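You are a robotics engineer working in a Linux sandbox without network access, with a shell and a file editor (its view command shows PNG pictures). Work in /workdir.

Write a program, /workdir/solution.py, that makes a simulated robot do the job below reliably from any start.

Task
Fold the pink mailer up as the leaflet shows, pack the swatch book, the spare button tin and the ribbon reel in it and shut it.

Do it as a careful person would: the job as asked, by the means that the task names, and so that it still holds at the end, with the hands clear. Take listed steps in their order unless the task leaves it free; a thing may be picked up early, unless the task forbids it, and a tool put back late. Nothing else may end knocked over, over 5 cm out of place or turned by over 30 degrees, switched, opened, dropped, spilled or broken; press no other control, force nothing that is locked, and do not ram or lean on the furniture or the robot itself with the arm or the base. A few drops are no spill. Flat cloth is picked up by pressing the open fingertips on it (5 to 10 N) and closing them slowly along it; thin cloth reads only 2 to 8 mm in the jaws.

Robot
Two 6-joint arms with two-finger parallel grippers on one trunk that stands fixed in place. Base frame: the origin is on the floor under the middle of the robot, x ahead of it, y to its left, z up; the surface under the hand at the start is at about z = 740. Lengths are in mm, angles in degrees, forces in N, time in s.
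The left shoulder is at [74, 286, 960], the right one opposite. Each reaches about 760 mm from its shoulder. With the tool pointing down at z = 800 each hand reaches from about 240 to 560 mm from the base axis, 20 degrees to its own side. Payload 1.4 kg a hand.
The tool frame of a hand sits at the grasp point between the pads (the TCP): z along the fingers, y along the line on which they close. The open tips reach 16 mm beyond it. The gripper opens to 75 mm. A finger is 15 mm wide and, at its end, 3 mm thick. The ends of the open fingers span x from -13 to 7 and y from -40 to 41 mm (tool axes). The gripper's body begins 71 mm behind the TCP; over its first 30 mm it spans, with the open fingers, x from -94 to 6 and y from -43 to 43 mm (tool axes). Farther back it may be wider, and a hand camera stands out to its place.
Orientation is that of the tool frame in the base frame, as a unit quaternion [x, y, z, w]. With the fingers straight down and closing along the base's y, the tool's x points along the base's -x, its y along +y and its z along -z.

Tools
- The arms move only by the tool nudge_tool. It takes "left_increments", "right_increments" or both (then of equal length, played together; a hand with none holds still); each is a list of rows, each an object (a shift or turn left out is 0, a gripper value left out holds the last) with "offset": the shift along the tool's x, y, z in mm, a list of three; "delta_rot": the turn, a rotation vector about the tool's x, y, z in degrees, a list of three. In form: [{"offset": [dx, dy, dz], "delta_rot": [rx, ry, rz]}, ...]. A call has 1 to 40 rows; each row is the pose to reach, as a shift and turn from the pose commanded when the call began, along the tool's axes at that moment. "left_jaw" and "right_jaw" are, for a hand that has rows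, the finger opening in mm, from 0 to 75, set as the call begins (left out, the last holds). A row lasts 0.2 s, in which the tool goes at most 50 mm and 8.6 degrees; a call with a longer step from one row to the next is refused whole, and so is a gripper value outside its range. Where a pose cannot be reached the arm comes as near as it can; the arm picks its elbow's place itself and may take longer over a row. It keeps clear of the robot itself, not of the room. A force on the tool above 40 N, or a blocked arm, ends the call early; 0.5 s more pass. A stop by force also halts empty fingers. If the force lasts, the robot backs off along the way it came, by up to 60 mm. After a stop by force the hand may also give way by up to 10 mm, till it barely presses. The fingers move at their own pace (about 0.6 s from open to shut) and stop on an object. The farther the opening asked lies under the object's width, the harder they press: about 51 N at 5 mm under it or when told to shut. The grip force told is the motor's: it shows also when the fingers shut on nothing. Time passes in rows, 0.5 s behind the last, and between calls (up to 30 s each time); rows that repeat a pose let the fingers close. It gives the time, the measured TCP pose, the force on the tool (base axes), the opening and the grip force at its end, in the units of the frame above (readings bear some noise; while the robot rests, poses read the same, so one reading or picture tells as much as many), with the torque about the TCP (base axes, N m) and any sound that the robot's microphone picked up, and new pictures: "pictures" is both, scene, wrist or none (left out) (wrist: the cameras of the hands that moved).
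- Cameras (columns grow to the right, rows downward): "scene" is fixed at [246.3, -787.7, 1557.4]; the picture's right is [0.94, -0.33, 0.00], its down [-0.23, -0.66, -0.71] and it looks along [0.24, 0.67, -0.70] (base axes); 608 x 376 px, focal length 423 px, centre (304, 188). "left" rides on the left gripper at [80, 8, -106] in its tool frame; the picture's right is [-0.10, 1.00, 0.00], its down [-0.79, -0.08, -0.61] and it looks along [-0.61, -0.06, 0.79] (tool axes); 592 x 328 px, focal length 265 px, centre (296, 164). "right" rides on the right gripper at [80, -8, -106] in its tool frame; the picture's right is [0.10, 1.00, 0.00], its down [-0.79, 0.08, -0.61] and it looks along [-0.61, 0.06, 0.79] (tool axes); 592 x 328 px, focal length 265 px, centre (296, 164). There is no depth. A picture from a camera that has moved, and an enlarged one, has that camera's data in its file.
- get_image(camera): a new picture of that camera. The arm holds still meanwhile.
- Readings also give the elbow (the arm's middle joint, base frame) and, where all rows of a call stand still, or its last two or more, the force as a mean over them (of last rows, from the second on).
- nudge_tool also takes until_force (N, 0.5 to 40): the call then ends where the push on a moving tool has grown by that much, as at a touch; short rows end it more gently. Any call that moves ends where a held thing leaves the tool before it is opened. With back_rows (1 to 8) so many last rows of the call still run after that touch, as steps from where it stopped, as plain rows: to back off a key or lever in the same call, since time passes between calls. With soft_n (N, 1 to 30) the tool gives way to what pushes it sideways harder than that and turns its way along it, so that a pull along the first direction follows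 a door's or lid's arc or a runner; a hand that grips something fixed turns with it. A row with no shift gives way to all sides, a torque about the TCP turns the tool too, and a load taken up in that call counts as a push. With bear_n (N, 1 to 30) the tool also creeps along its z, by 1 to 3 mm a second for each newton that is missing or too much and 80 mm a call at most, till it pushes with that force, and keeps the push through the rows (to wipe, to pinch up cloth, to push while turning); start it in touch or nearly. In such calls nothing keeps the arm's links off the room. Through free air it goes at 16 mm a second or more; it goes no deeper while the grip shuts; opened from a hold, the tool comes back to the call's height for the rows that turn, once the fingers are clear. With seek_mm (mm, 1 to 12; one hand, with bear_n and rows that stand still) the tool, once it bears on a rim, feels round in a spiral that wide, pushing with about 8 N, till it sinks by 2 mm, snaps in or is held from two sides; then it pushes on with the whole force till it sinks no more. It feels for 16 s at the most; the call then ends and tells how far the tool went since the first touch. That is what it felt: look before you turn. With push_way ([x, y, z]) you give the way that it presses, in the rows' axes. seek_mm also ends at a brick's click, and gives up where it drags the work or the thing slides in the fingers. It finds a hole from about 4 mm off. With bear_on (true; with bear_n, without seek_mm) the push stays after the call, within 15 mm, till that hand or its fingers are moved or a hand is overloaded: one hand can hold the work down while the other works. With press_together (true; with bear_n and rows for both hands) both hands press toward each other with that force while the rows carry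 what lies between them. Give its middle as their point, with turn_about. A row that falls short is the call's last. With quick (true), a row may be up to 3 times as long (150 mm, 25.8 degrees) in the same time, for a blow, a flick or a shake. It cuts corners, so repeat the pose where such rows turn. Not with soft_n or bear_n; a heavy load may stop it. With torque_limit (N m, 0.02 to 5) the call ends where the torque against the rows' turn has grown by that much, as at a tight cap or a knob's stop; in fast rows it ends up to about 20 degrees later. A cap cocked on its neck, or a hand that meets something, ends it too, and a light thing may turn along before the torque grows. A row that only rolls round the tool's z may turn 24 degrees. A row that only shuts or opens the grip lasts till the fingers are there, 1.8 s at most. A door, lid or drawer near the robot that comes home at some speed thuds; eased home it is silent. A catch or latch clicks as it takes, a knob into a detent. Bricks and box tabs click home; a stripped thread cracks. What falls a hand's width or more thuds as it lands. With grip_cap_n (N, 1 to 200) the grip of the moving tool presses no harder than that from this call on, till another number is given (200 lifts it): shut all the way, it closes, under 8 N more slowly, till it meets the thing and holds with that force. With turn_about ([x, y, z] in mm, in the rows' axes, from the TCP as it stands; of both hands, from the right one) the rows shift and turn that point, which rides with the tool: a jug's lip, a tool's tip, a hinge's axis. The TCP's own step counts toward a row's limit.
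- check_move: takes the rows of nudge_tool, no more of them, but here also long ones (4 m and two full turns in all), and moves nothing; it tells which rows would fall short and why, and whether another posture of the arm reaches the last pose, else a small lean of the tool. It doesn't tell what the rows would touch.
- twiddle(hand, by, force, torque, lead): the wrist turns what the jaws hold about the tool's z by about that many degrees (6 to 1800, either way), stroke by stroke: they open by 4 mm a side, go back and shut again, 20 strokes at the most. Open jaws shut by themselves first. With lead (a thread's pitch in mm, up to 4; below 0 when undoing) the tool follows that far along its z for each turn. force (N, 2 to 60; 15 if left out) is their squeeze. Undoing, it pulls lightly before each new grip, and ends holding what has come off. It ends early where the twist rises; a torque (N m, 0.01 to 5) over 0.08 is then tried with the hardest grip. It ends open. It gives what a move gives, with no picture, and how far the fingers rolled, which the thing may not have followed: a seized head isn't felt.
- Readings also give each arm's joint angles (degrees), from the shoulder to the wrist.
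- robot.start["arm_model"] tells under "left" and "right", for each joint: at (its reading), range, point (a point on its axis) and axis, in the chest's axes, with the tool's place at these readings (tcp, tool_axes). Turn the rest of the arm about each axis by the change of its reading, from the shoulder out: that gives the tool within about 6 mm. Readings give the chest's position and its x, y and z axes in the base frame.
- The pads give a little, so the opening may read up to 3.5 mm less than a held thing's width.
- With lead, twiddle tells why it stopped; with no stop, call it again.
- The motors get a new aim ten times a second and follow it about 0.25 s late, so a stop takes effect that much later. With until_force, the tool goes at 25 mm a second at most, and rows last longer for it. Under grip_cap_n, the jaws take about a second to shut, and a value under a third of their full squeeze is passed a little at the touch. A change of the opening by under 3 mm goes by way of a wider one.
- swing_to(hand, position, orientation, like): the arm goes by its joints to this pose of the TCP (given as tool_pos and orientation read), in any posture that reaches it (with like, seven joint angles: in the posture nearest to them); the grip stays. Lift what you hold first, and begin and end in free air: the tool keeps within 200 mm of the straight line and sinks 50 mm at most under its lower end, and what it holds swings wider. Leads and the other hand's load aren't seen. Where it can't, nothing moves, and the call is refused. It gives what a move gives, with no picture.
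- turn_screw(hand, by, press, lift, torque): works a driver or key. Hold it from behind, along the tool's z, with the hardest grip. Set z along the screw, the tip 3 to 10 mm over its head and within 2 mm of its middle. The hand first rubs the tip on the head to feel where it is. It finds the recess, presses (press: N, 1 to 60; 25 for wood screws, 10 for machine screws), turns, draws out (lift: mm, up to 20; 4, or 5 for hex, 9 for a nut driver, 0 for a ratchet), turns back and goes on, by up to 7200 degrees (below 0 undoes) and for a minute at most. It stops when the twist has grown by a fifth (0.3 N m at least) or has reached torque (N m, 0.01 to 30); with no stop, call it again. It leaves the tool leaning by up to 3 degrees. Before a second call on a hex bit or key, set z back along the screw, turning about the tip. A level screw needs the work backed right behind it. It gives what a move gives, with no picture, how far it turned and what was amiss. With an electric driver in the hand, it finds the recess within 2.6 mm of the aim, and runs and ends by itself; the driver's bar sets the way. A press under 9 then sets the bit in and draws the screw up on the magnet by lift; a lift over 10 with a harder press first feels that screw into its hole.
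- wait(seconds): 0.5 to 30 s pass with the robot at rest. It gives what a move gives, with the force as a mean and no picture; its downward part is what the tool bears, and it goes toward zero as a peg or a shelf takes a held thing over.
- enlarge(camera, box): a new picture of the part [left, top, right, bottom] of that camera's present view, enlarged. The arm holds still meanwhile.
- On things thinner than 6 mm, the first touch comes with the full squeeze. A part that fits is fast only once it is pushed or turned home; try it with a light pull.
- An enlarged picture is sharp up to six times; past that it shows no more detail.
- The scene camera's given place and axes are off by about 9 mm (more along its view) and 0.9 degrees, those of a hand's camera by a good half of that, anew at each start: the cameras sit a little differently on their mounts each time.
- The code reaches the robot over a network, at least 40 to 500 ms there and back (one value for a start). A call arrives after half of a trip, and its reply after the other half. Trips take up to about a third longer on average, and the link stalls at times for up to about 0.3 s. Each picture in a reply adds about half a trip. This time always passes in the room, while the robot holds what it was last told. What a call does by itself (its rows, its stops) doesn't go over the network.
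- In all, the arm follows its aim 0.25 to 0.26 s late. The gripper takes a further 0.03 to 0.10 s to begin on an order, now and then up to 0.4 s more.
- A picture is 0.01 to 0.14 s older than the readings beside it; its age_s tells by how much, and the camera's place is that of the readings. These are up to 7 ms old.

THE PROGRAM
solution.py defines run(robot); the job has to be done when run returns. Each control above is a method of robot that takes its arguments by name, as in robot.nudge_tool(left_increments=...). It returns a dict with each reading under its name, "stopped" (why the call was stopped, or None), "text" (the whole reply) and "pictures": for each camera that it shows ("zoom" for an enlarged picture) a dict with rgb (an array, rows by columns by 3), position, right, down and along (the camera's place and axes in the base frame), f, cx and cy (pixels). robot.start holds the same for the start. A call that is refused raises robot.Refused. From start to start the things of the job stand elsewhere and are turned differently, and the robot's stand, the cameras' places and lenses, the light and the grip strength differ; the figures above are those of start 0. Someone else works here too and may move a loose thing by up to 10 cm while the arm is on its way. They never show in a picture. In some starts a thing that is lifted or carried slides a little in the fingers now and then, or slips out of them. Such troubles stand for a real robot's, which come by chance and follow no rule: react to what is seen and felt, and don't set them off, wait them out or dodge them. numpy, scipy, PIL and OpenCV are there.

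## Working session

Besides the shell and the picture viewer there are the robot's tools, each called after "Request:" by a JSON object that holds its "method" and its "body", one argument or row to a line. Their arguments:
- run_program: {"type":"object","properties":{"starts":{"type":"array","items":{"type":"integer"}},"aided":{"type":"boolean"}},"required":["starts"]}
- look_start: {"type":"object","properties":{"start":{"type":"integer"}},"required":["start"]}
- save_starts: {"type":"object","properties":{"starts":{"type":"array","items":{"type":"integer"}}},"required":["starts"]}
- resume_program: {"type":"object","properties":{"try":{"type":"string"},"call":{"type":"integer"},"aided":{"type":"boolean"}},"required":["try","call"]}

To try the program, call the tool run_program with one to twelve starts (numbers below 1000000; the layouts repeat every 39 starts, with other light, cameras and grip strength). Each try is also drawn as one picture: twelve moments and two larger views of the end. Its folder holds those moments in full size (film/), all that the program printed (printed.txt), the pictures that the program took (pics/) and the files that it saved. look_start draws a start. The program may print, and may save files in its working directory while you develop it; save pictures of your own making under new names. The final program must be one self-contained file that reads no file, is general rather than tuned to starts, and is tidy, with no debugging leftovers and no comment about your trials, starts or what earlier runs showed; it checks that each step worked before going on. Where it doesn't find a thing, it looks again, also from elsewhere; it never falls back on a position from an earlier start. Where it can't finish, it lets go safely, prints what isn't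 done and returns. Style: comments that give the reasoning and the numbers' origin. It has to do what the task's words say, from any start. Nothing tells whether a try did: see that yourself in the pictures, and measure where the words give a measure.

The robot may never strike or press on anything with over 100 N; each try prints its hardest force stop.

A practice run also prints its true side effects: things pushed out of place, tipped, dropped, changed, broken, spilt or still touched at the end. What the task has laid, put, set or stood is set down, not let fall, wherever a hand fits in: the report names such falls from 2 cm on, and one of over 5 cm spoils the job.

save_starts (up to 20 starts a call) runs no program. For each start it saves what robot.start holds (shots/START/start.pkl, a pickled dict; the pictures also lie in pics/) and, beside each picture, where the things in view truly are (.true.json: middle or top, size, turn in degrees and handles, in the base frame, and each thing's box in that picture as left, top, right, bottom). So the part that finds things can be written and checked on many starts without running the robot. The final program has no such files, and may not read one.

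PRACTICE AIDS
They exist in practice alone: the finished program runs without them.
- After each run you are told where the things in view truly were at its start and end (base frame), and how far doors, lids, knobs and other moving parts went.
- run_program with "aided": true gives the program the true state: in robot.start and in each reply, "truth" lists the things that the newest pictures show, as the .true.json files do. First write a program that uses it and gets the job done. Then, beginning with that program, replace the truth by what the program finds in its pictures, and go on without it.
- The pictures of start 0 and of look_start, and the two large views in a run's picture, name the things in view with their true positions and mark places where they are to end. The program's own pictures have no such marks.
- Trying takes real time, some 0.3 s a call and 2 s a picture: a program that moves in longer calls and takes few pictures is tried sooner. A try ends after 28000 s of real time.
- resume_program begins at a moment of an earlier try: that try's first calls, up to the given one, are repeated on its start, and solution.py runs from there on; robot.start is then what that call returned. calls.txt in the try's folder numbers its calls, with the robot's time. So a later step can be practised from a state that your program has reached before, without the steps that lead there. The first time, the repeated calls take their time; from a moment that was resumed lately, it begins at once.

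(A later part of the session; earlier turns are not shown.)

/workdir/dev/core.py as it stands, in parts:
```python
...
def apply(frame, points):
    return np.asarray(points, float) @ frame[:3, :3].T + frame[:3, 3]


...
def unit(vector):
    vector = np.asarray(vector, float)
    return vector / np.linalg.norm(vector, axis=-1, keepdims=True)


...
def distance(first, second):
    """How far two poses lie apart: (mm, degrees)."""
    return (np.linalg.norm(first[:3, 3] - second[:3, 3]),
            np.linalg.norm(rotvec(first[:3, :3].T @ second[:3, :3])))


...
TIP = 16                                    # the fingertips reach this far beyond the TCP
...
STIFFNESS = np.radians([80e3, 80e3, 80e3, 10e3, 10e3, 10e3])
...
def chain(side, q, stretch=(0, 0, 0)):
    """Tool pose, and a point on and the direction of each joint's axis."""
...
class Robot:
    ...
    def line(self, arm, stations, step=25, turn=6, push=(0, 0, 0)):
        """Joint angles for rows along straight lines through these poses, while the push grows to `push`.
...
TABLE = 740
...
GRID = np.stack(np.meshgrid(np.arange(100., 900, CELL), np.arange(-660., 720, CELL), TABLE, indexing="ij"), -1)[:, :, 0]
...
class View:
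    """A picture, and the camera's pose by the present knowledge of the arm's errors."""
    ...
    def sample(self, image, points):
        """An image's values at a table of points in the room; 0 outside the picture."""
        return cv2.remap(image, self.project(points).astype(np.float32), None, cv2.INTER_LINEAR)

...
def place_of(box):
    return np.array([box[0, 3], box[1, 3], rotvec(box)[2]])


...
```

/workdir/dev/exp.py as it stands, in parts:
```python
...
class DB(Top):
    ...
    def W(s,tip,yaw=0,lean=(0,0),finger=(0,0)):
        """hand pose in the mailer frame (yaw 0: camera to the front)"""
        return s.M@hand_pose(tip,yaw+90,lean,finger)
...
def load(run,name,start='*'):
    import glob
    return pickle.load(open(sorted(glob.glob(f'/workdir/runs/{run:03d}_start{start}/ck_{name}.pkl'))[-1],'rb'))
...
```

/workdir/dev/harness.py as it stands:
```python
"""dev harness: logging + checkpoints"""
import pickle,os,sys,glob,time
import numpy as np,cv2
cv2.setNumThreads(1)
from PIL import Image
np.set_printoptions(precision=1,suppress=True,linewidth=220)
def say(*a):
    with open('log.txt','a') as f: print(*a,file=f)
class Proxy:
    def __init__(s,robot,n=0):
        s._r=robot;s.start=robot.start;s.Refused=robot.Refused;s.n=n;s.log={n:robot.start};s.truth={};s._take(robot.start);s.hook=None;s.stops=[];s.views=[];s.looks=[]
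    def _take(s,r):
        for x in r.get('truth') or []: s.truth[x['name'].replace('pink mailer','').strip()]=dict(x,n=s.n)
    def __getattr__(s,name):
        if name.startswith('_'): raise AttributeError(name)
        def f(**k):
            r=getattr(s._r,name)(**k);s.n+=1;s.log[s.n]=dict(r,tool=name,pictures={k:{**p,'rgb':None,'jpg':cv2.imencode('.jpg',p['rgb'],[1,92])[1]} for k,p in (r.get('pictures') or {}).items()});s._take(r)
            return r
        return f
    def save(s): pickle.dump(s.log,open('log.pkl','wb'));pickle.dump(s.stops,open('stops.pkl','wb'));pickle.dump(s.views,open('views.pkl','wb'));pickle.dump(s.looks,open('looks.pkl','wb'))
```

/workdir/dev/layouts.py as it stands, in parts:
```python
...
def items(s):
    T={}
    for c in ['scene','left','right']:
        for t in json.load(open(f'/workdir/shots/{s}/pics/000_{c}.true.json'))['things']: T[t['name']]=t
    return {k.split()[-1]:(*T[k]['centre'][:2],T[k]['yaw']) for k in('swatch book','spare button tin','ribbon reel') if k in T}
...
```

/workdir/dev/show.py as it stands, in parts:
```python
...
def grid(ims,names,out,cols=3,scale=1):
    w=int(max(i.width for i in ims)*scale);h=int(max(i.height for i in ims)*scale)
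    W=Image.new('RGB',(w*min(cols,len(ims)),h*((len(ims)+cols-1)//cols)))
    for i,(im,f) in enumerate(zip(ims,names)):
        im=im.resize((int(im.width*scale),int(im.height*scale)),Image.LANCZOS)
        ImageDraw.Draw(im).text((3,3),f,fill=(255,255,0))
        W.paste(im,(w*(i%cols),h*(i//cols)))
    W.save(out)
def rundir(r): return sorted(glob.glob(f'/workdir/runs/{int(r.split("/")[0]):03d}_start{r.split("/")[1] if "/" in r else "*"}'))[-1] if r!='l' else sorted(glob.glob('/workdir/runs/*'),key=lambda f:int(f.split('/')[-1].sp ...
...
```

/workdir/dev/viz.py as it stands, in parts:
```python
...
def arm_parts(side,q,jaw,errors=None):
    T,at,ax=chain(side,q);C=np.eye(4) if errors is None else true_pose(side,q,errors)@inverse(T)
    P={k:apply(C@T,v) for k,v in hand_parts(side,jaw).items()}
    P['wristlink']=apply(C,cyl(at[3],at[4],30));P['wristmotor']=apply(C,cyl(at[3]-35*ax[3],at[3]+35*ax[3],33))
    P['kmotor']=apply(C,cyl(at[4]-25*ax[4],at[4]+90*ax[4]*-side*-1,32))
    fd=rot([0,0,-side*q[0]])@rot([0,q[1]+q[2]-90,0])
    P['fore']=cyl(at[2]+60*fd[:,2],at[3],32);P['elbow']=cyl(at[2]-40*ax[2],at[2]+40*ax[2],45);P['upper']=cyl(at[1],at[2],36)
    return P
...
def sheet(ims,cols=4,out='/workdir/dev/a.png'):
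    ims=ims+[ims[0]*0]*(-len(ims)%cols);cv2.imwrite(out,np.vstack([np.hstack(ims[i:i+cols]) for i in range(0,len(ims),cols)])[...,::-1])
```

```bash
cd /workdir/dev; cat > pk.py <<'E'
# pk.py out-scale cols run/start:idx[:cam] ... -> dev/a.png
import sys,pickle,cv2
from show import *
a=sys.argv[1:];sc=float(a[0]);cols=int(a[1]);ims=[];names=[]
for x in a[2:]:
    r,i,*c=x.split(':');L=pickle.load(open(rundir(r)+'/log.pkl','rb'));c=c[0] if c else ''
    for i in range(int(i.split('-')[0]),int(i.split('-')[-1])+1):
        for k,p in (L.get(i,{}).get('pictures') or {}).items():
            if k.startswith(c): ims.append(Image.fromarray(p['rgb'] if p['rgb'] is not None else cv2.imdecode(p['jpg'],1)));names.append(f'{r} {i} {k}')
grid(ims,names,'/workdir/dev/a.png',cols,sc);print(len(names))
E
python3 pk.py 0.72 3 67/18:114-116 67/22:90-92 67/7:80-85 67/11:119-121
```

```text
12
```

View /workdir/dev/a.png

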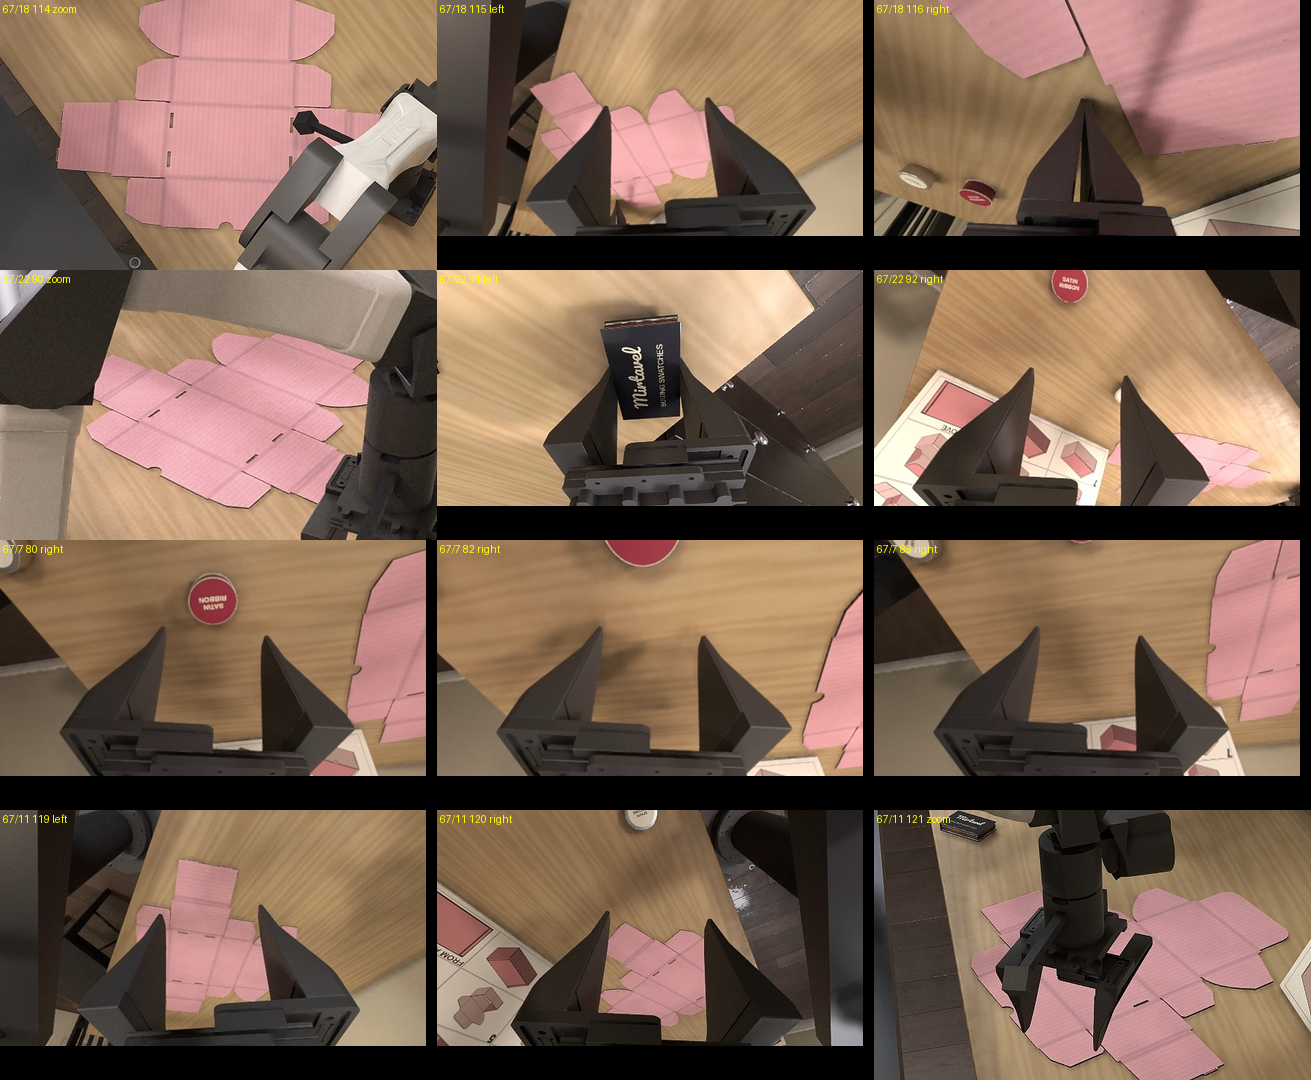

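```bash
cd /workdir/dev; cat > t3.py <<'E'
from exp import *
from viz import sheet
ims=[]
G=np.stack(np.meshgrid(np.arange(900.,100,-5),np.arange(900.,-800,-5),TABLE,indexing='ij'),-1)[:,:,0]
for s in range(39):
    v=View(pickle.load(open(f'../shots/{s}/start.pkl','rb'))['pictures']['scene'])
    im=v.sample(v.rgb,G).astype('u1').copy()
    for y in (600,500,-500): cv2.line(im,(int((900-y)/5),100),(int((900-y)/5),160),(0,255,0),1)
    cv2.putText(im,str(s),(3,14),0,.5,(255,255,0),1);ims.append(im)
sheet(ims,5)
E
python3 t3.py
```

```text
(no output)
```

View /workdir/dev/a.png

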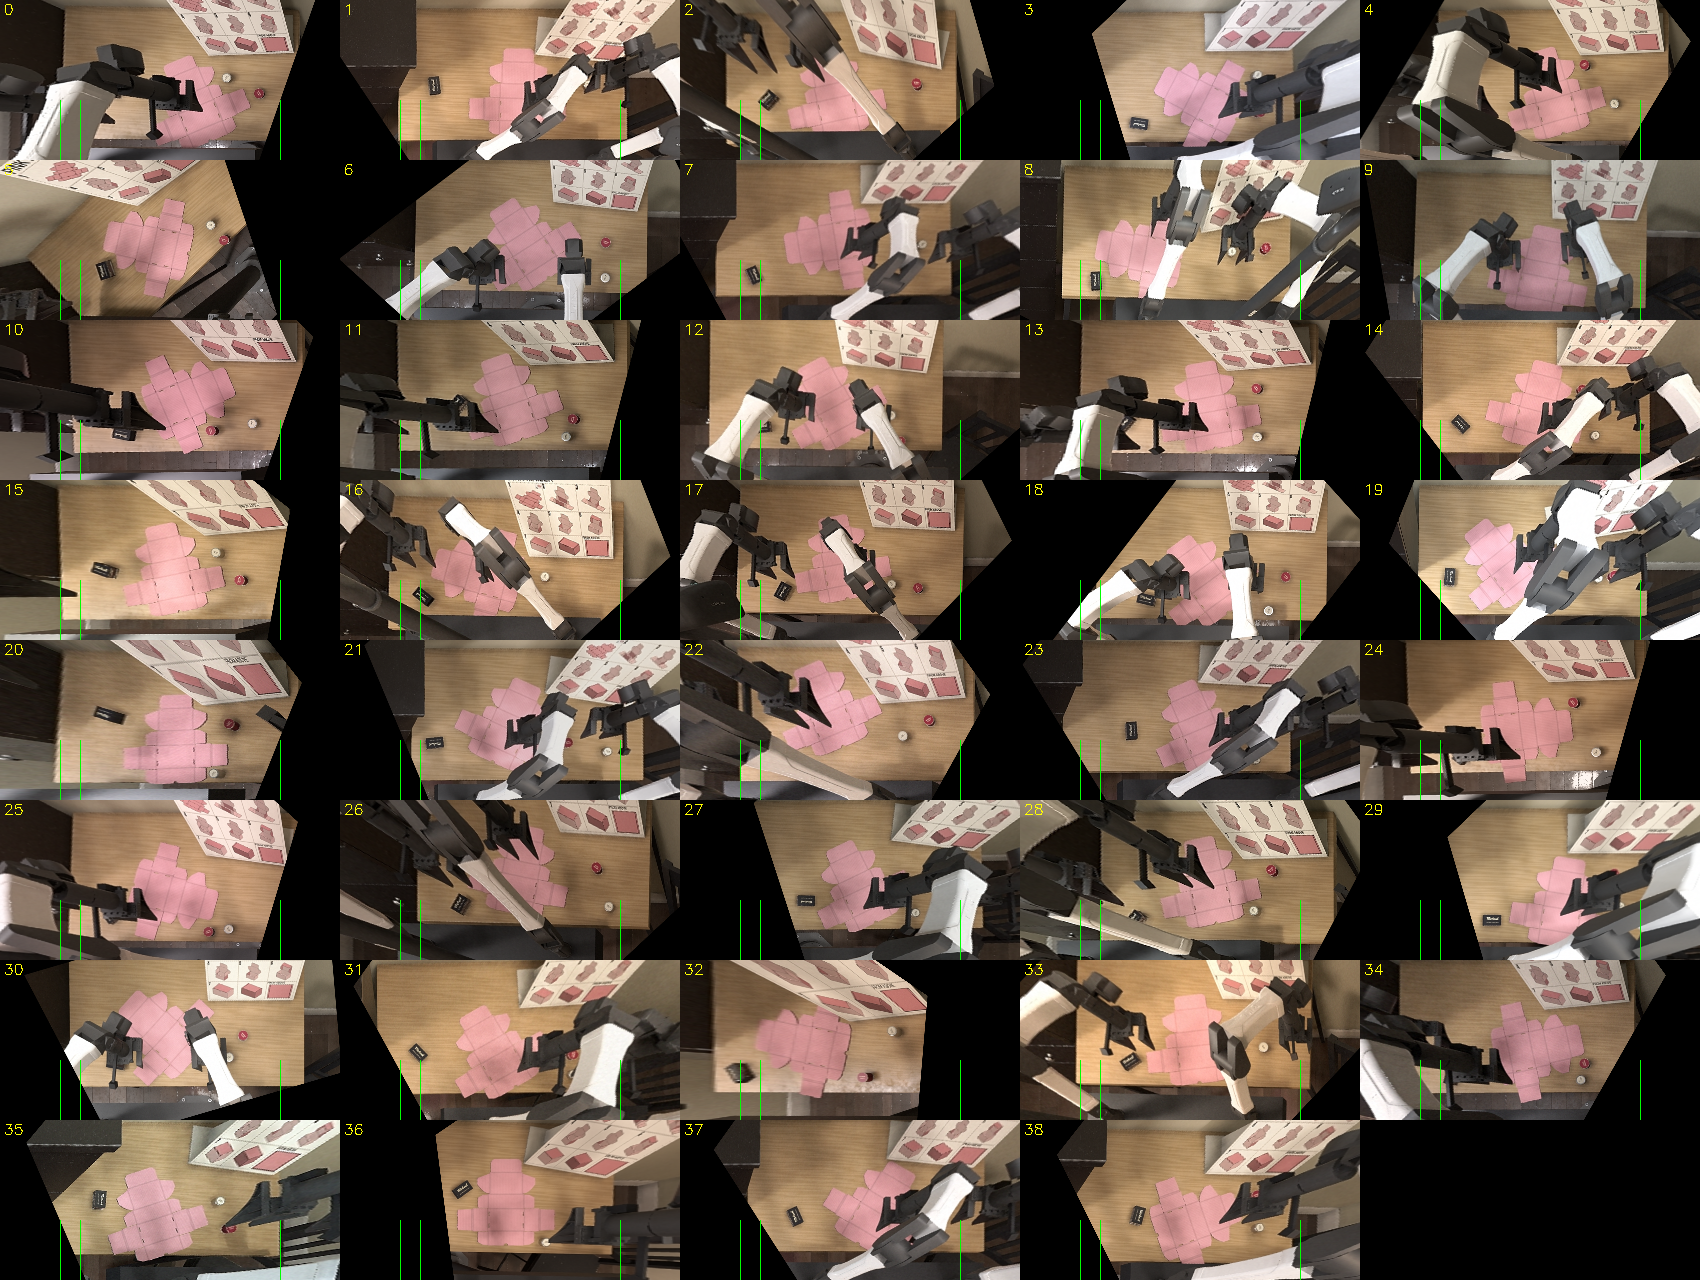

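```bash
cd /workdir/dev; cat > t3.py <<'E'
from exp import *
from viz import *
import glob
S=pickle.load(open('../runs/067_start22/stops.pkl','rb'))
for n,side,goal,aim,q,way,push,op in S[-3:]:
    P=arm_parts(side,q,op);print(n,q.round(),{k:(v[v[:,1].argmax()]).round().astype(int).tolist() for k,v in P.items() if v[:,1].max()>560})
for d in sorted(glob.glob('../runs/067_*')):
    if os.path.exists(d+'/ck_start.pkl'):
        n,B,_=pickle.load(open(d+'/ck_start.pkl','rb'));t=B.table
        print(d[-7:],[(int(GRID[0,:,1][t[int((x-100)/4)]>0].min()),int(GRID[0,:,1][t[int((x-100)/4)]>0].max())) for x in (280,400,500)],'near',[int(GRID[:,0,0][t[:,int((y+660)/4)]>0].min()) for y in (-350,-200,350,450)],[place_of(x.place).round().astype(int).tolist() for x in B.things])
n,B,_=load(65,'cal',10)
ims=[v.rgb.astype('u1') for v in B.views if v.arm.name=='left'][:4]
n,B,_=load(65,'cal',0)
ims+=[v.rgb.astype('u1') for v in B.views if v.arm.name=='left'][1:3]
sheet(ims,3)
E
python3 t3.py; cp a.png b.png; python3 - <<'E'
from PIL import Image
ims=[Image.open(f'/workdir/shots/{s}/pics/'+[f for f in __import__('os').listdir(f'/workdir/shots/{s}/pics') if f.endswith('scene.png')][0]) for s in (22,20,35)]
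b=Image.open('/workdir/dev/b.png');W=Image.new('RGB',(1824,b.height+376));W.paste(b,(0,0))
for i,im in enumerate(ims): W.paste(im,(608*i,b.height))
W.resize((1500,int(W.height*1500/1824))).save('/workdir/dev/a.png')
E
```

```text
85 [-11.  14. 141.  26.  89.  42.] {}
86 [-41.  34. 107.  42.  90.   5.] {'fin+1': [323, 594, 854], 'rail': [333, 598, 873], 'body': [344, 573, 918], 'knuckle': [336, 585, 979], 'wristlink': [340, 572, 1024], 'wristmotor': [342, 590, 1025], 'kmotor': [384, 622, 944], 'fore': [340, 570, 1040]}
89 [-40.  37. 107.  37.  90.   5.] {'fin+1': [332, 596, 838], 'rail': [342, 599, 856], 'body': [352, 573, 901], 'knuckle': [343, 583, 963], 'wristlink': [344, 569, 1007], 'wristmotor': [347, 587, 1007], 'kmotor': [391, 620, 931], 'fore': [344, 568, 1021]}
start11 [(-524, 628), (-520, 632), (-524, 628)] near [248, 248, 240, 240] [[304, 520, 135], [320, -440, 0], [320, -356, 0]]
start13 [(-572, 548), (-576, 580), (-576, 576)] near [244, 244, 248, 248] [[332, 508, 135], [320, -524, 0], [320, -440, 0]]
start16 [(-532, 624), (-532, 624), (-532, 624)] near [160, 160, 152, 200] [[300, 520, 45], [236, -440, -60], [320, -440, 0]]
start18 [(-624, 528), (-624, 528), (-628, 524)] near [192, 196, 196, 196] [[300, 464, 105], [410, -420, 0], [320, -440, 0]]
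_start2 [(-472, 672), (-472, 676), (-476, 676)] near [184, 184, 192, 220] [[300, 520, 135], [320, -436, 0], [236, -440, -30]]
start25 [(-580, 576), (-580, 572), (-580, 572)] near [200, 196, 204, 200] [[300, 508, 135], [320, -524, -15], [320, -440, 0]]
_start3 [(-476, 604), (-476, 676), (-476, 676)] near [196, 196, 228, 232] [[320, 520, 105], [320, -440, 0], [320, -356, 0]]
_start9 [(-528, 620), (-528, 620), (-532, 620)] near [184, 184, 216, 224] [[300, 520, 45], [320, -440, 0], [236, -440, -60]]
```

View /workdir/dev/a.png

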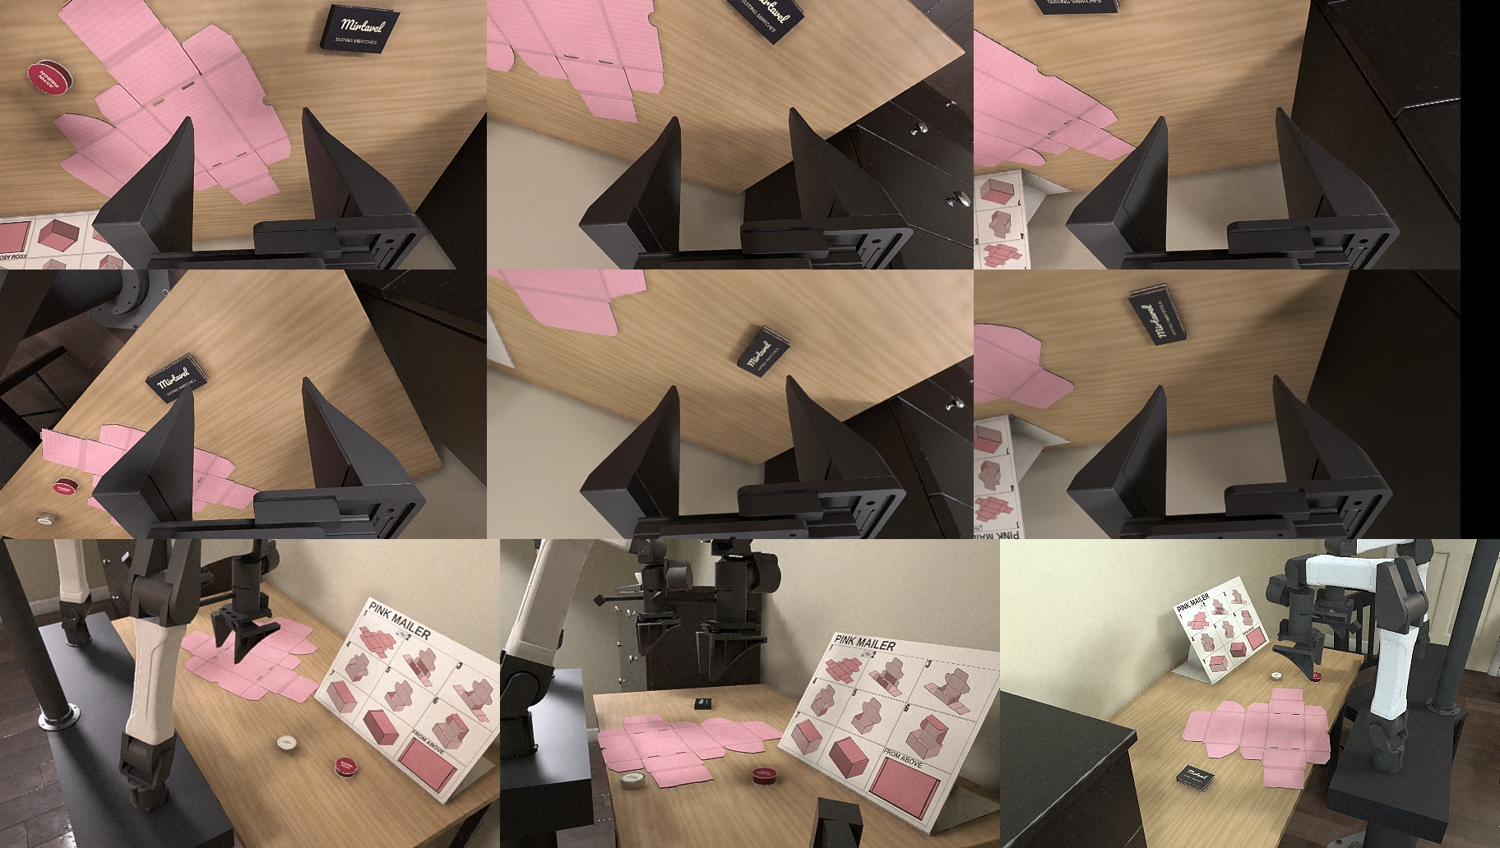

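```bash
cd /workdir/dev; cat > t3.py <<'E'
from exp import *
import glob
A=[];b=[]
for s,c,t in ((1,(565,525),(200,624)),(7,(610,625),(220,724)),(35,(750,290),(225,674)),(21,(540,480),(200,524)),(23,(628,585),(200,674)),(38,(670,475),(210,674))):
    e=np.array(pickle.load(open(f'../shots/{s}/start.pkl','rb'))['pictures']['scene']['position']);d=unit(np.r_[c,740]-e);P=np.eye(3)-np.outer(d,d);A.append(P);b.append(P@(e-np.r_[t,740]))
x=np.linalg.lstsq(np.concatenate(A),np.concatenate(b),rcond=None)[0];print('cabinet corner rel. table corner',x,(np.concatenate(A)@x-np.concatenate(b)).reshape(-1,3).round())
def C(side,q):
    tool,at,ax=chain(side,q);L=np.cross(ax,apply(tool,[0,0,TIP])-at);return np.radians(L.T/STIFFNESS)@L
for s in (2,9,16,3,13,25):
    S=pickle.load(open(f'../runs/067_start{s}/stops.pkl','rb'));L=pickle.load(open(f'../runs/067_start{s}/log.pkl','rb'));nA=pickle.load(open(f'../runs/067_start{s}/ck_A.pkl','rb'))[0]
    n,side,goal,aim,q,way,push,op=[x for x in S if x[0]>nA][2]
    r=L[nA+3];print(s,n,(aim-q).round(1),np.round(distance(chain(side,aim)[0],chain(side,q)[0])),r['right_wrist_force'],r['right_wrist_torque'],r['time_s']-L[nA+2]['time_s'])
S=pickle.load(open(f'../runs/067_start18/stops.pkl','rb'))
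for n,side,goal,aim,q,way,push,op in S[-2:]:
    T=chain(side,q)[0];print(n,q,apply(T,[0,0,TIP]),T[:3,2].round(2),'\n',C(side,q).round(2))
print(pickle.load(open(f'../runs/067_start18/log.pkl','rb'))[111]['text'][:700])
E
python3 t3.py; for s in 13 25 3; do echo == $s; grep -A22 "LOOK.*'back': [78]" ../runs/067_start$s/log.txt | tail -21 | cut -c1-120; done
```

```text
cabinet corner rel. table corner [180.5  20.4 375.5] [[  5.  19.  -2.]
 [ -5.  -2.  -2.]
 [ -0.   5.  -5.]
 [-13. -18.  -1.]
 [ -3.  -8.   1.]
 [ 16.   4.  10.]]
2 133 [ 0.   0.  -0.1  0.3  0.2 -0.1] [1. 0.] [-0.3, 0.0, 0.2] [0.0, -0.02, -0.01] 5.899999999999977
9 148 [ 0.1  0.1 -0.1  0.2 -0.  -0.1] [1. 0.] [0.1, -0.1, 0.8] [0.02, 0.0, 0.01] 5.900000000000034
16 118 [ 0.1  0.   0.1  0.   0.1 -0. ] [1. 0.] [-0.3, 0.4, -0.1] [-0.02, -0.03, 0.04] 5.800000000000011
3 130 [ 0.4  8.   2.9 12.4 12.2 -3.9] [141.  25.] [-1.9, -4.6, 23.6] [0.23, -0.07, -0.02] 5.199999999999989
13 139 [ 0.   7.9  3.2 13.5 10.9 -4.3] [144.  25.] [-0.5, -3.0, 22.1] [0.21, -0.06, -0.02] 5.100000000000023
25 160 [ 0.1  8.   3.6  9.9 12.3 -4.1] [139.  23.] [-0.5, -2.7, 22.8] [0.19, -0.01, -0.06] 4.800000000000011
110 [  4.9  33.5 115.9  18.5  86.1  75.1] [ 438.1 -212.4  750.4] [ 0.2  0.1 -1. ] 
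 [[ 9.4 -0.1  3.1]
 [-0.1  5.   1.2]
 [ 3.1  1.2  2.7]]
113 [12.  57.1 71.2 60.5 95.5 79.4] [ 469.1 -187.2  743.4] [-0.1 -0.1 -1. ] 
 [[8.8 0.6 0.6]
 [0.6 5.8 0.6]
 [0.6 0.6 2.8]]
time_s: 251.0
left_tool_pos: [328.1, 302.2, 954.0]
left_orientation: [0.464, 0.886, -0.013, -0.013]
left_wrist_force: [-0.3, 0.7, 0.0]
left_wrist_torque: [0.01, 0.02, 0.0]
left_opening: 74.5
left_grasp_force: 0.0
left_joint angles: [6.1, 7.0, 0.0, 103.2, 71.7, 89.1, -49.2]
left_elbow: [111.9, 294.1, 1222.0]
right_tool_pos: [462.7, -186.0, 760.6]
right_orientation: [0.547, 0.83, -0.1, -0.031]
right_wrist_force: [-0.7, -1.0, 0.3]
right_wrist_torque: [0.02, 0.04, -0.03]
right_opening: 0.0
right_grasp_force: 0.1
right_joint angles: [12.1, 57.1, 0.0, 71.3, 62.3, 95.5, 79.3]
right_elbow: [295.9, -248.8, 1103.9]
right joints allow a turn about the tool's z of: [30.0, -200.0]
chest position: [0.1, -
== 13
[302] l -161,-25,109 off 0,-3,-2 F 0.2,-0.2,0.6 o0 
[303] l -177,-20,95 off 4,-1,2 F 0.3,0.3,-0.1 o52 
[304] l -111,-21,112 off 2,-1,1 F 0.5,-0.0,-0.0 o52 
   SEE 305: box 378 -3 741 -90.0 0 Louter=89 Ltop=5 Linner=4 Lwing=2
[306] l -77,-21,99 off 5,-1,1 F 0.2,-0.1,-1.5 o52 
   SEE 307: box 378 -3 741 -90.0 0 Louter=90 Ltop=41 Linner=14
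[308] l -74,-22,71 off 3,-0,0 F -0.9,0.0,-2.5 o52 
   SEE 309: box 378 -3 741 -90.0 0 Louter=87 Ltop=85 Linner=17 LbackE=93
[310] l -69,-22,54 off -0,-0,-0 F -0.3,0.0,-2.5 o52 
[311] l -74,-23,47 off 0,-0,-1 F 0.2,-0.3,-2.4 o42 
[312] l -79,-23,42 off -0,-1,-1 F -0.0,-0.2,-2.0 o32 
[313] l -84,-23,38 off -1,-1,-2 F 0.2,-0.0,-2.2 o23 
[314] l -86,-23,38 off 2,-1,-0 F -0.3,0.2,-3.0 o18 
   SEE 315: box 378 -3 741 -90.0 0 LfrontE=90 Louter=90 Ltop=82 Linner=85 LbackE=92 Lwing=1
[316] l -90,-23,39 off 1,-1,-1 F -0.1,0.2,0.2 o9 
[317] l -90,-23,39 off 1,-1,5 F 0.3,0.8,-6.0 o9 
[324] l -95,-31,20 off -4,-9,-6 F -0.2,0.1,-2.8 o10 
[325] l -96,-30,14 off -4,-7,-5 F -0.1,-0.0,-6.0 o10 
   SEE 326: box 380 2 741 -89.0 0 Router=1 front=89 Ltop=79 Linner=101 LbackE=90
[327] l -95,-30,15 off 0,-0,-1 F -0.3,-0.2,1.0 o10 
[328] l -95,-30,15 off 0,-0,-1 F -0.3,-0.2,0.9 o14 
== 25
[323] l -161,-23,111 off 1,-1,-0 F -0.0,-0.2,0.8 o0 
[324] l -176,-19,95 off 4,-0,2 F -0.5,-0.4,0.7 o52 
[325] l -110,-21,112 off 4,-2,1 F -1.2,-0.7,2.2 o52 
   SEE 326: box 374 3 741 -90.0 0 back=83 Lwing=2 Louter=90 Ltop=5 Linner=4
[327] l -78,-22,98 off 5,-2,-1 F 0.1,-0.3,-0.3 o52 
   SEE 328: box 374 3 741 -90.0 0 Ltop=43 Linner=13
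[329] l -74,-23,70 off 2,-1,-1 F -0.9,0.1,-2.0 o52 
   SEE 330: box 374 3 741 -90.0 0 Louter=87 LbackE=91 Ltop=87 Linner=15
[331] l -72,-24,51 off -3,-2,-3 F -0.2,-0.3,-1.2 o52 
[332] l -75,-24,45 off -0,-2,-3 F 0.1,-0.4,-1.8 o45 
[333] l -79,-25,41 off -1,-3,-2 F -0.2,-0.2,-1.5 o33 
[334] l -83,-25,39 off -0,-3,-1 F 0.2,0.2,-2.9 o23 
[335] l -86,-25,39 off 2,-3,1 F -0.4,0.8,-3.7 o18 
   SEE 336: box 374 3 741 -90.0 0 back=84 Lwing=1 Louter=90 LbackE=90 Ltop=83 Linner=83
[337] l -86,-24,39 off 5,-2,-1 F -0.7,0.9,0.2 o16 
[338] l -86,-25,39 off 4,-3,5 F -0.3,1.8,-6.4 o14 
[339] l -87,-25,38 off 4,-3,12 F 0.4,3.1,-14.5 o13 
[340] l -88,-25,38 off 4,-1,18 F 1.0,3.9,-21.2 o13 
   SEE 341: box 374 3 741 -90.0 0 Ltop=71 Linner=102
[342] l -87,-25,40 off 0,1,0 F -0.1,-0.1,0.3 o11 
[343] l -86,-25,40 off 1,0,0 F -0.3,-0.0,0.3 o14 
== 3
[293] l -161,-24,111 off 1,-2,-1 F 0.1,0.1,0.7 o0 
[294] l -177,-21,95 off 4,-2,2 F -0.0,-0.1,0.2 o52 
[295] l -112,-21,112 off 2,-2,1 F 0.8,0.1,-0.7 o52 
   SEE 296: box 380 -1 742 -90.0 0 Louter=89 Ltop=5 Linner=4 Lwing=2 back=82
[297] l -79,-23,99 off 4,-2,1 F 0.8,0.2,-2.0 o52 
   SEE 298: box 380 -1 741 -90.0 0 Louter=90 Ltop=40 Linner=14
[299] l -75,-24,73 off 1,-2,1 F -0.8,0.3,-3.2 o52 
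   SEE 300: box 380 -1 741 -90.0 0 LbackE=93 Louter=86 Ltop=84 Linner=16 back=83
[301] l -73,-24,54 off -3,-2,0 F -0.0,-0.2,-2.6 o52 
[302] l -74,-25,46 off -0,-3,-2 F -0.3,-0.4,-1.5 o42 
[303] l -82,-26,40 off -4,-4,-3 F -0.1,-0.3,-0.7 o24 
[304] l -83,-26,37 off 1,-4,-3 F -0.6,-0.2,-0.9 o24 
[305] l -85,-26,37 off 2,-4,-1 F -0.7,0.6,-2.3 o17 
   SEE 306: box 380 -1 742 -90.0 0 LbackE=90 Louter=90 Ltop=80 Linner=88 Lwing=1
[310] l -91,-24,38 off -1,-2,-2 F -0.4,-0.1,1.0 o9 
[311] l -91,-24,37 off -0,-2,3 F 0.1,0.9,-5.3 o10 
[312] l -91,-24,27 off 0,-1,1 F -0.2,0.3,-6.4 o10  click, click
   SEE 313: box 381 0 741 -90.0 0 Ltop=81 Linner=99 LfrontE=90
[314] l -92,-24,27 off -1,0,-1 F -0.1,-0.3,0.6 o9 
[315] l -92,-24,28 off -1,0,-1 F -0.1,-0.3,0.5 o24 
[316] l -92,-23,102 off -2,-1,-3 F 0.1,-0.5,1.0 o24 
```

```bash
cd /workdir/dev; cat > t3.py <<'E'
import pickle,glob,numpy as np
def show(d,a,b,h):
    L=pickle.load(open(glob.glob(f'../runs/{d}')[0]+'/log.pkl','rb'));o='left' if h=='right' else 'right';print('==',d,h)
    for n in range(a,b+1):
        r=L[n]
        if r['tool']=='nudge_tool' or r.get('stopped'): print(n,r[h+'_opening'],r[h+'_grasp_force'],r[h+'_tool_pos'][2],r[h+'_wrist_force'],r[o+'_wrist_force'],r.get('heard',''),(r['stopped'] or '')[:75])
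show('067_start13',314,340,'left');show('067_start25',335,354,'left');show('067_start3',305,312,'left')
E
python3 t3.py; grep -n click ../runs/067_start13/log.txt; grep -A60 "CKPT swap2" ../runs/067_start13/log.txt | sed -n '22,45p' | cut -c1-130
```

```text
== 067_start13 left
314 17.6 18.4 792.4 [-1.7, 0.2, 8.1] [-0.2, 0.1, 12.6]  
316 8.9 12.4 793.8 [0.6, -0.4, 0.0] [-0.8, -0.2, 14.5]  
317 9.2 12.9 792.6 [-0.9, -0.1, 10.0] [0.1, -0.1, 13.3]  
318 9.7 1.1 782.1 [0.6, -0.5, -0.5] [0.2, -0.1, -0.1]  stopped in row 5 (left hand): the held thing left the tool; the commanded p
319 9.5 1.5 781.7 [-0.4, -0.2, -0.3] [0.7, 0.0, 0.1]  stopped (left hand): the held thing left the tool; the commanded pose is no
320 9.2 8.0 781.7 [0.7, 0.7, -0.4] [0.5, -1.2, 0.1]  stopped (left hand): the held thing left the tool; the commanded pose is no
321 9.5 2.9 779.3 [0.4, 1.1, -0.4] [-0.7, 0.0, 0.6]  stopped in row 3 (left hand): the held thing left the tool; the commanded p
324 9.7 3.9 773.8 [-0.2, -0.2, 3.9] [-0.1, 1.0, 12.8]  
325 9.7 3.4 768.0 [0.5, 0.6, 5.6] [-0.2, 0.8, 15.4]  
327 9.5 2.7 769.4 [0.6, -1.6, 0.3] [-0.1, 0.6, 12.9]  
328 13.5 0.2 769.5 [0.4, 0.1, -0.5] [-0.4, 0.4, 12.7]  
329 13.5 0.3 792.4 [-1.2, 0.4, -1.1] [1.1, 0.6, 13.8]  
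330 8.9 28.3 792.1 [0.8, -1.0, 0.8] [-0.8, 0.6, 13.2]  
331 8.9 28.7 791.4 [-0.9, 0.3, 8.9] [0.2, 0.8, 12.6]  
332 8.9 28.1 790.6 [-2.4, 1.4, 18.5] [-0.3, 0.9, 12.2]  
333 8.9 28.4 790.1 [-3.3, 2.0, 21.0] [-0.8, 1.2, 12.5]  
335 8.9 28.1 792.0 [-1.1, -0.1, -2.8] [-0.1, -0.2, 14.4]  
336 13.0 0.1 792.1 [-0.3, 0.8, -0.5] [-0.1, 0.6, 13.1]  
337 13.0 0.6 793.8 [-0.6, 1.0, -1.2] [-0.4, 0.7, 13.6]  
338 23.8 0.1 793.4 [1.3, 1.1, 0.0] [0.2, 0.0, -0.2]  stopped in row 3 (left hand): the held thing left the tool; the commanded p
== 067_start25 left
335 17.5 30.1 795.2 [0.9, 0.3, 5.5] [0.2, -1.3, 15.3]  
337 15.7 52.5 795.7 [0.5, 2.0, 3.0] [-0.5, -1.1, 14.2]  
338 14.4 48.5 794.8 [-2.2, 3.2, 13.1] [0.4, -0.9, 13.4]  
339 13.1 42.7 794.1 [-2.6, 3.0, 19.4] [-0.1, -1.5, 13.8]  
340 12.8 29.4 793.5 [-4.2, 3.6, 25.3] [0.4, -1.8, 14.5]  
342 11.2 25.7 795.8 [0.8, 2.1, -1.3] [-0.9, -2.7, 16.9]  
343 14.4 7.9 795.9 [-0.2, 0.4, -0.8] [0.2, -2.6, 15.1]  
344 13.9 6.3 796.5 [-0.3, -1.7, -3.4] [-0.3, -1.2, 15.1]  
345 8.6 26.6 796.0 [-1.4, 0.1, 3.7] [-1.6, -0.8, 15.2]  
346 8.6 26.8 795.2 [-0.6, -0.5, 10.0] [-0.5, -1.3, 13.8]  
347 8.6 27.5 794.5 [-2.0, 1.7, 17.8] [-0.1, -0.3, 14.0]  
348 8.6 27.4 793.8 [-4.4, 1.4, 25.2] [-0.3, -1.3, 14.2]  
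350 8.6 26.1 796.2 [0.9, -0.8, -3.2] [-0.3, -1.6, 15.8]  
351 12.8 0.0 796.4 [0.2, 0.5, -0.7] [-0.4, -1.1, 14.0]  
352 12.8 0.0 798.8 [0.3, 0.4, -0.3] [-1.7, -0.5, 15.6]  
353 8.8 26.3 798.4 [-0.6, 0.2, -0.8] [0.3, 0.1, 0.3]  stopped in row 3 (right hand): the force on the tool passed its limit at 40
== 067_start3 left
305 17.0 17.6 795.5 [1.2, 0.5, 2.4] [-0.1, -0.9, 16.1]  
307 13.0 1.4 796.9 [-0.7, -0.6, 0.3] [-0.6, 0.0, 1.6]  stopped in row 3 (left hand): the held thing left the tool; the commanded p
309 9.4 3.6 797.5 [1.1, 0.0, 0.9] [1.7, -0.9, -0.9]  stopped (left hand): the held thing left the tool; the commanded pose is no
310 9.4 3.7 797.1 [1.6, 0.1, -1.2] [-0.7, -0.3, 15.0]  
311 9.6 4.3 795.3 [-0.9, 0.6, 6.0] [-0.2, 0.0, 12.3]  
312 9.6 5.0 784.6 [0.2, 0.7, 8.0] [-0.2, -0.6, 14.7] click, click 
297:[343] l -95,-28,19 off -5,-5,-7 F -0.2,-0.6,-1.7 o10  click, click
346:[394] r 91,-24,28 off -0,-1,2 F -0.2,0.7,-7.7 o10  click, click
   SEE 385: box 378 4 742 -88.0 0 Router=86 Rtop=86 Rinner=15 RbackE=93
[386] r 70,-22,55 off 1,-0,1 F 0.2,-0.1,-3.0 o52 
[387] r 74,-23,46 off 0,-1,-2 F 0.2,-0.6,-1.4 o42 
[388] r 79,-24,40 off 1,-2,-3 F 0.4,-0.6,-0.8 o32 
[389] r 83,-25,36 off 0,-3,-4 F 0.6,-0.6,-0.4 o24 
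[390] r 86,-25,37 off -2,-3,-1 F 0.4,0.4,-2.5 o17 
   SEE 391: box 378 4 742 -88.0 0 Router=90 Rtop=80 Rinner=87 RbackE=92 back=84
[392] r 91,-23,38 off 0,-1,-2 F 0.1,0.2,0.8 o9 
[393] r 90,-24,37 off -0,-2,3 F -0.2,0.9,-5.2 o9 
[394] r 91,-24,28 off -0,-1,2 F -0.2,0.7,-7.7 o10  click, click
   SEE 395: box 378 5 741 -88.0 0 Rtop=81 Rinner=99 front=90 RbackE=90
[396] r 91,-23,29 off -0,1,-1 F 0.1,-0.4,0.9 o10 
[397] r 90,-23,29 off -0,1,-1 F 0.1,-0.4,0.8 o24 
[398] r 91,-23,103 off 1,-1,-2 F -0.2,0.0,0.5 o24 
[399] r 287,-64,218 off -1,-0,-1 F -0.0,0.1,-0.1 o24 
   SEE 402: box 378 4 742 -88.0 0 Rinner=98
   LOOK right [376.5   5.4 -88.3] prior off [-0.3 -0.5] -0.1 {'outer R': 90, 'top R': 81, 'inner R': 98}
[403] l -49,-54,50 off -2,-1,0 F 0.3,0.2,-0.4 o2 
[404] l -47,-53,51 off -0,-0,1 F 0.3,0.3,-0.4 o45 
[405] l -130,-70,129 off 0,0,-1 F 0.1,0.0,0.2 o45 
[406] l -291,-48,220 off 0,-0,2 F -0.1,0.1,-1.0 o45 
   SEE 409: box 381 2 741 -88.0 0
   LOOK left [378.9   2.9 -88.5] prior off [-2.5 -2.3] 0.2 {}
[410] l -398,-39,189 off 1,-1,0 F -0.0,0.2,-0.1 o45 
```

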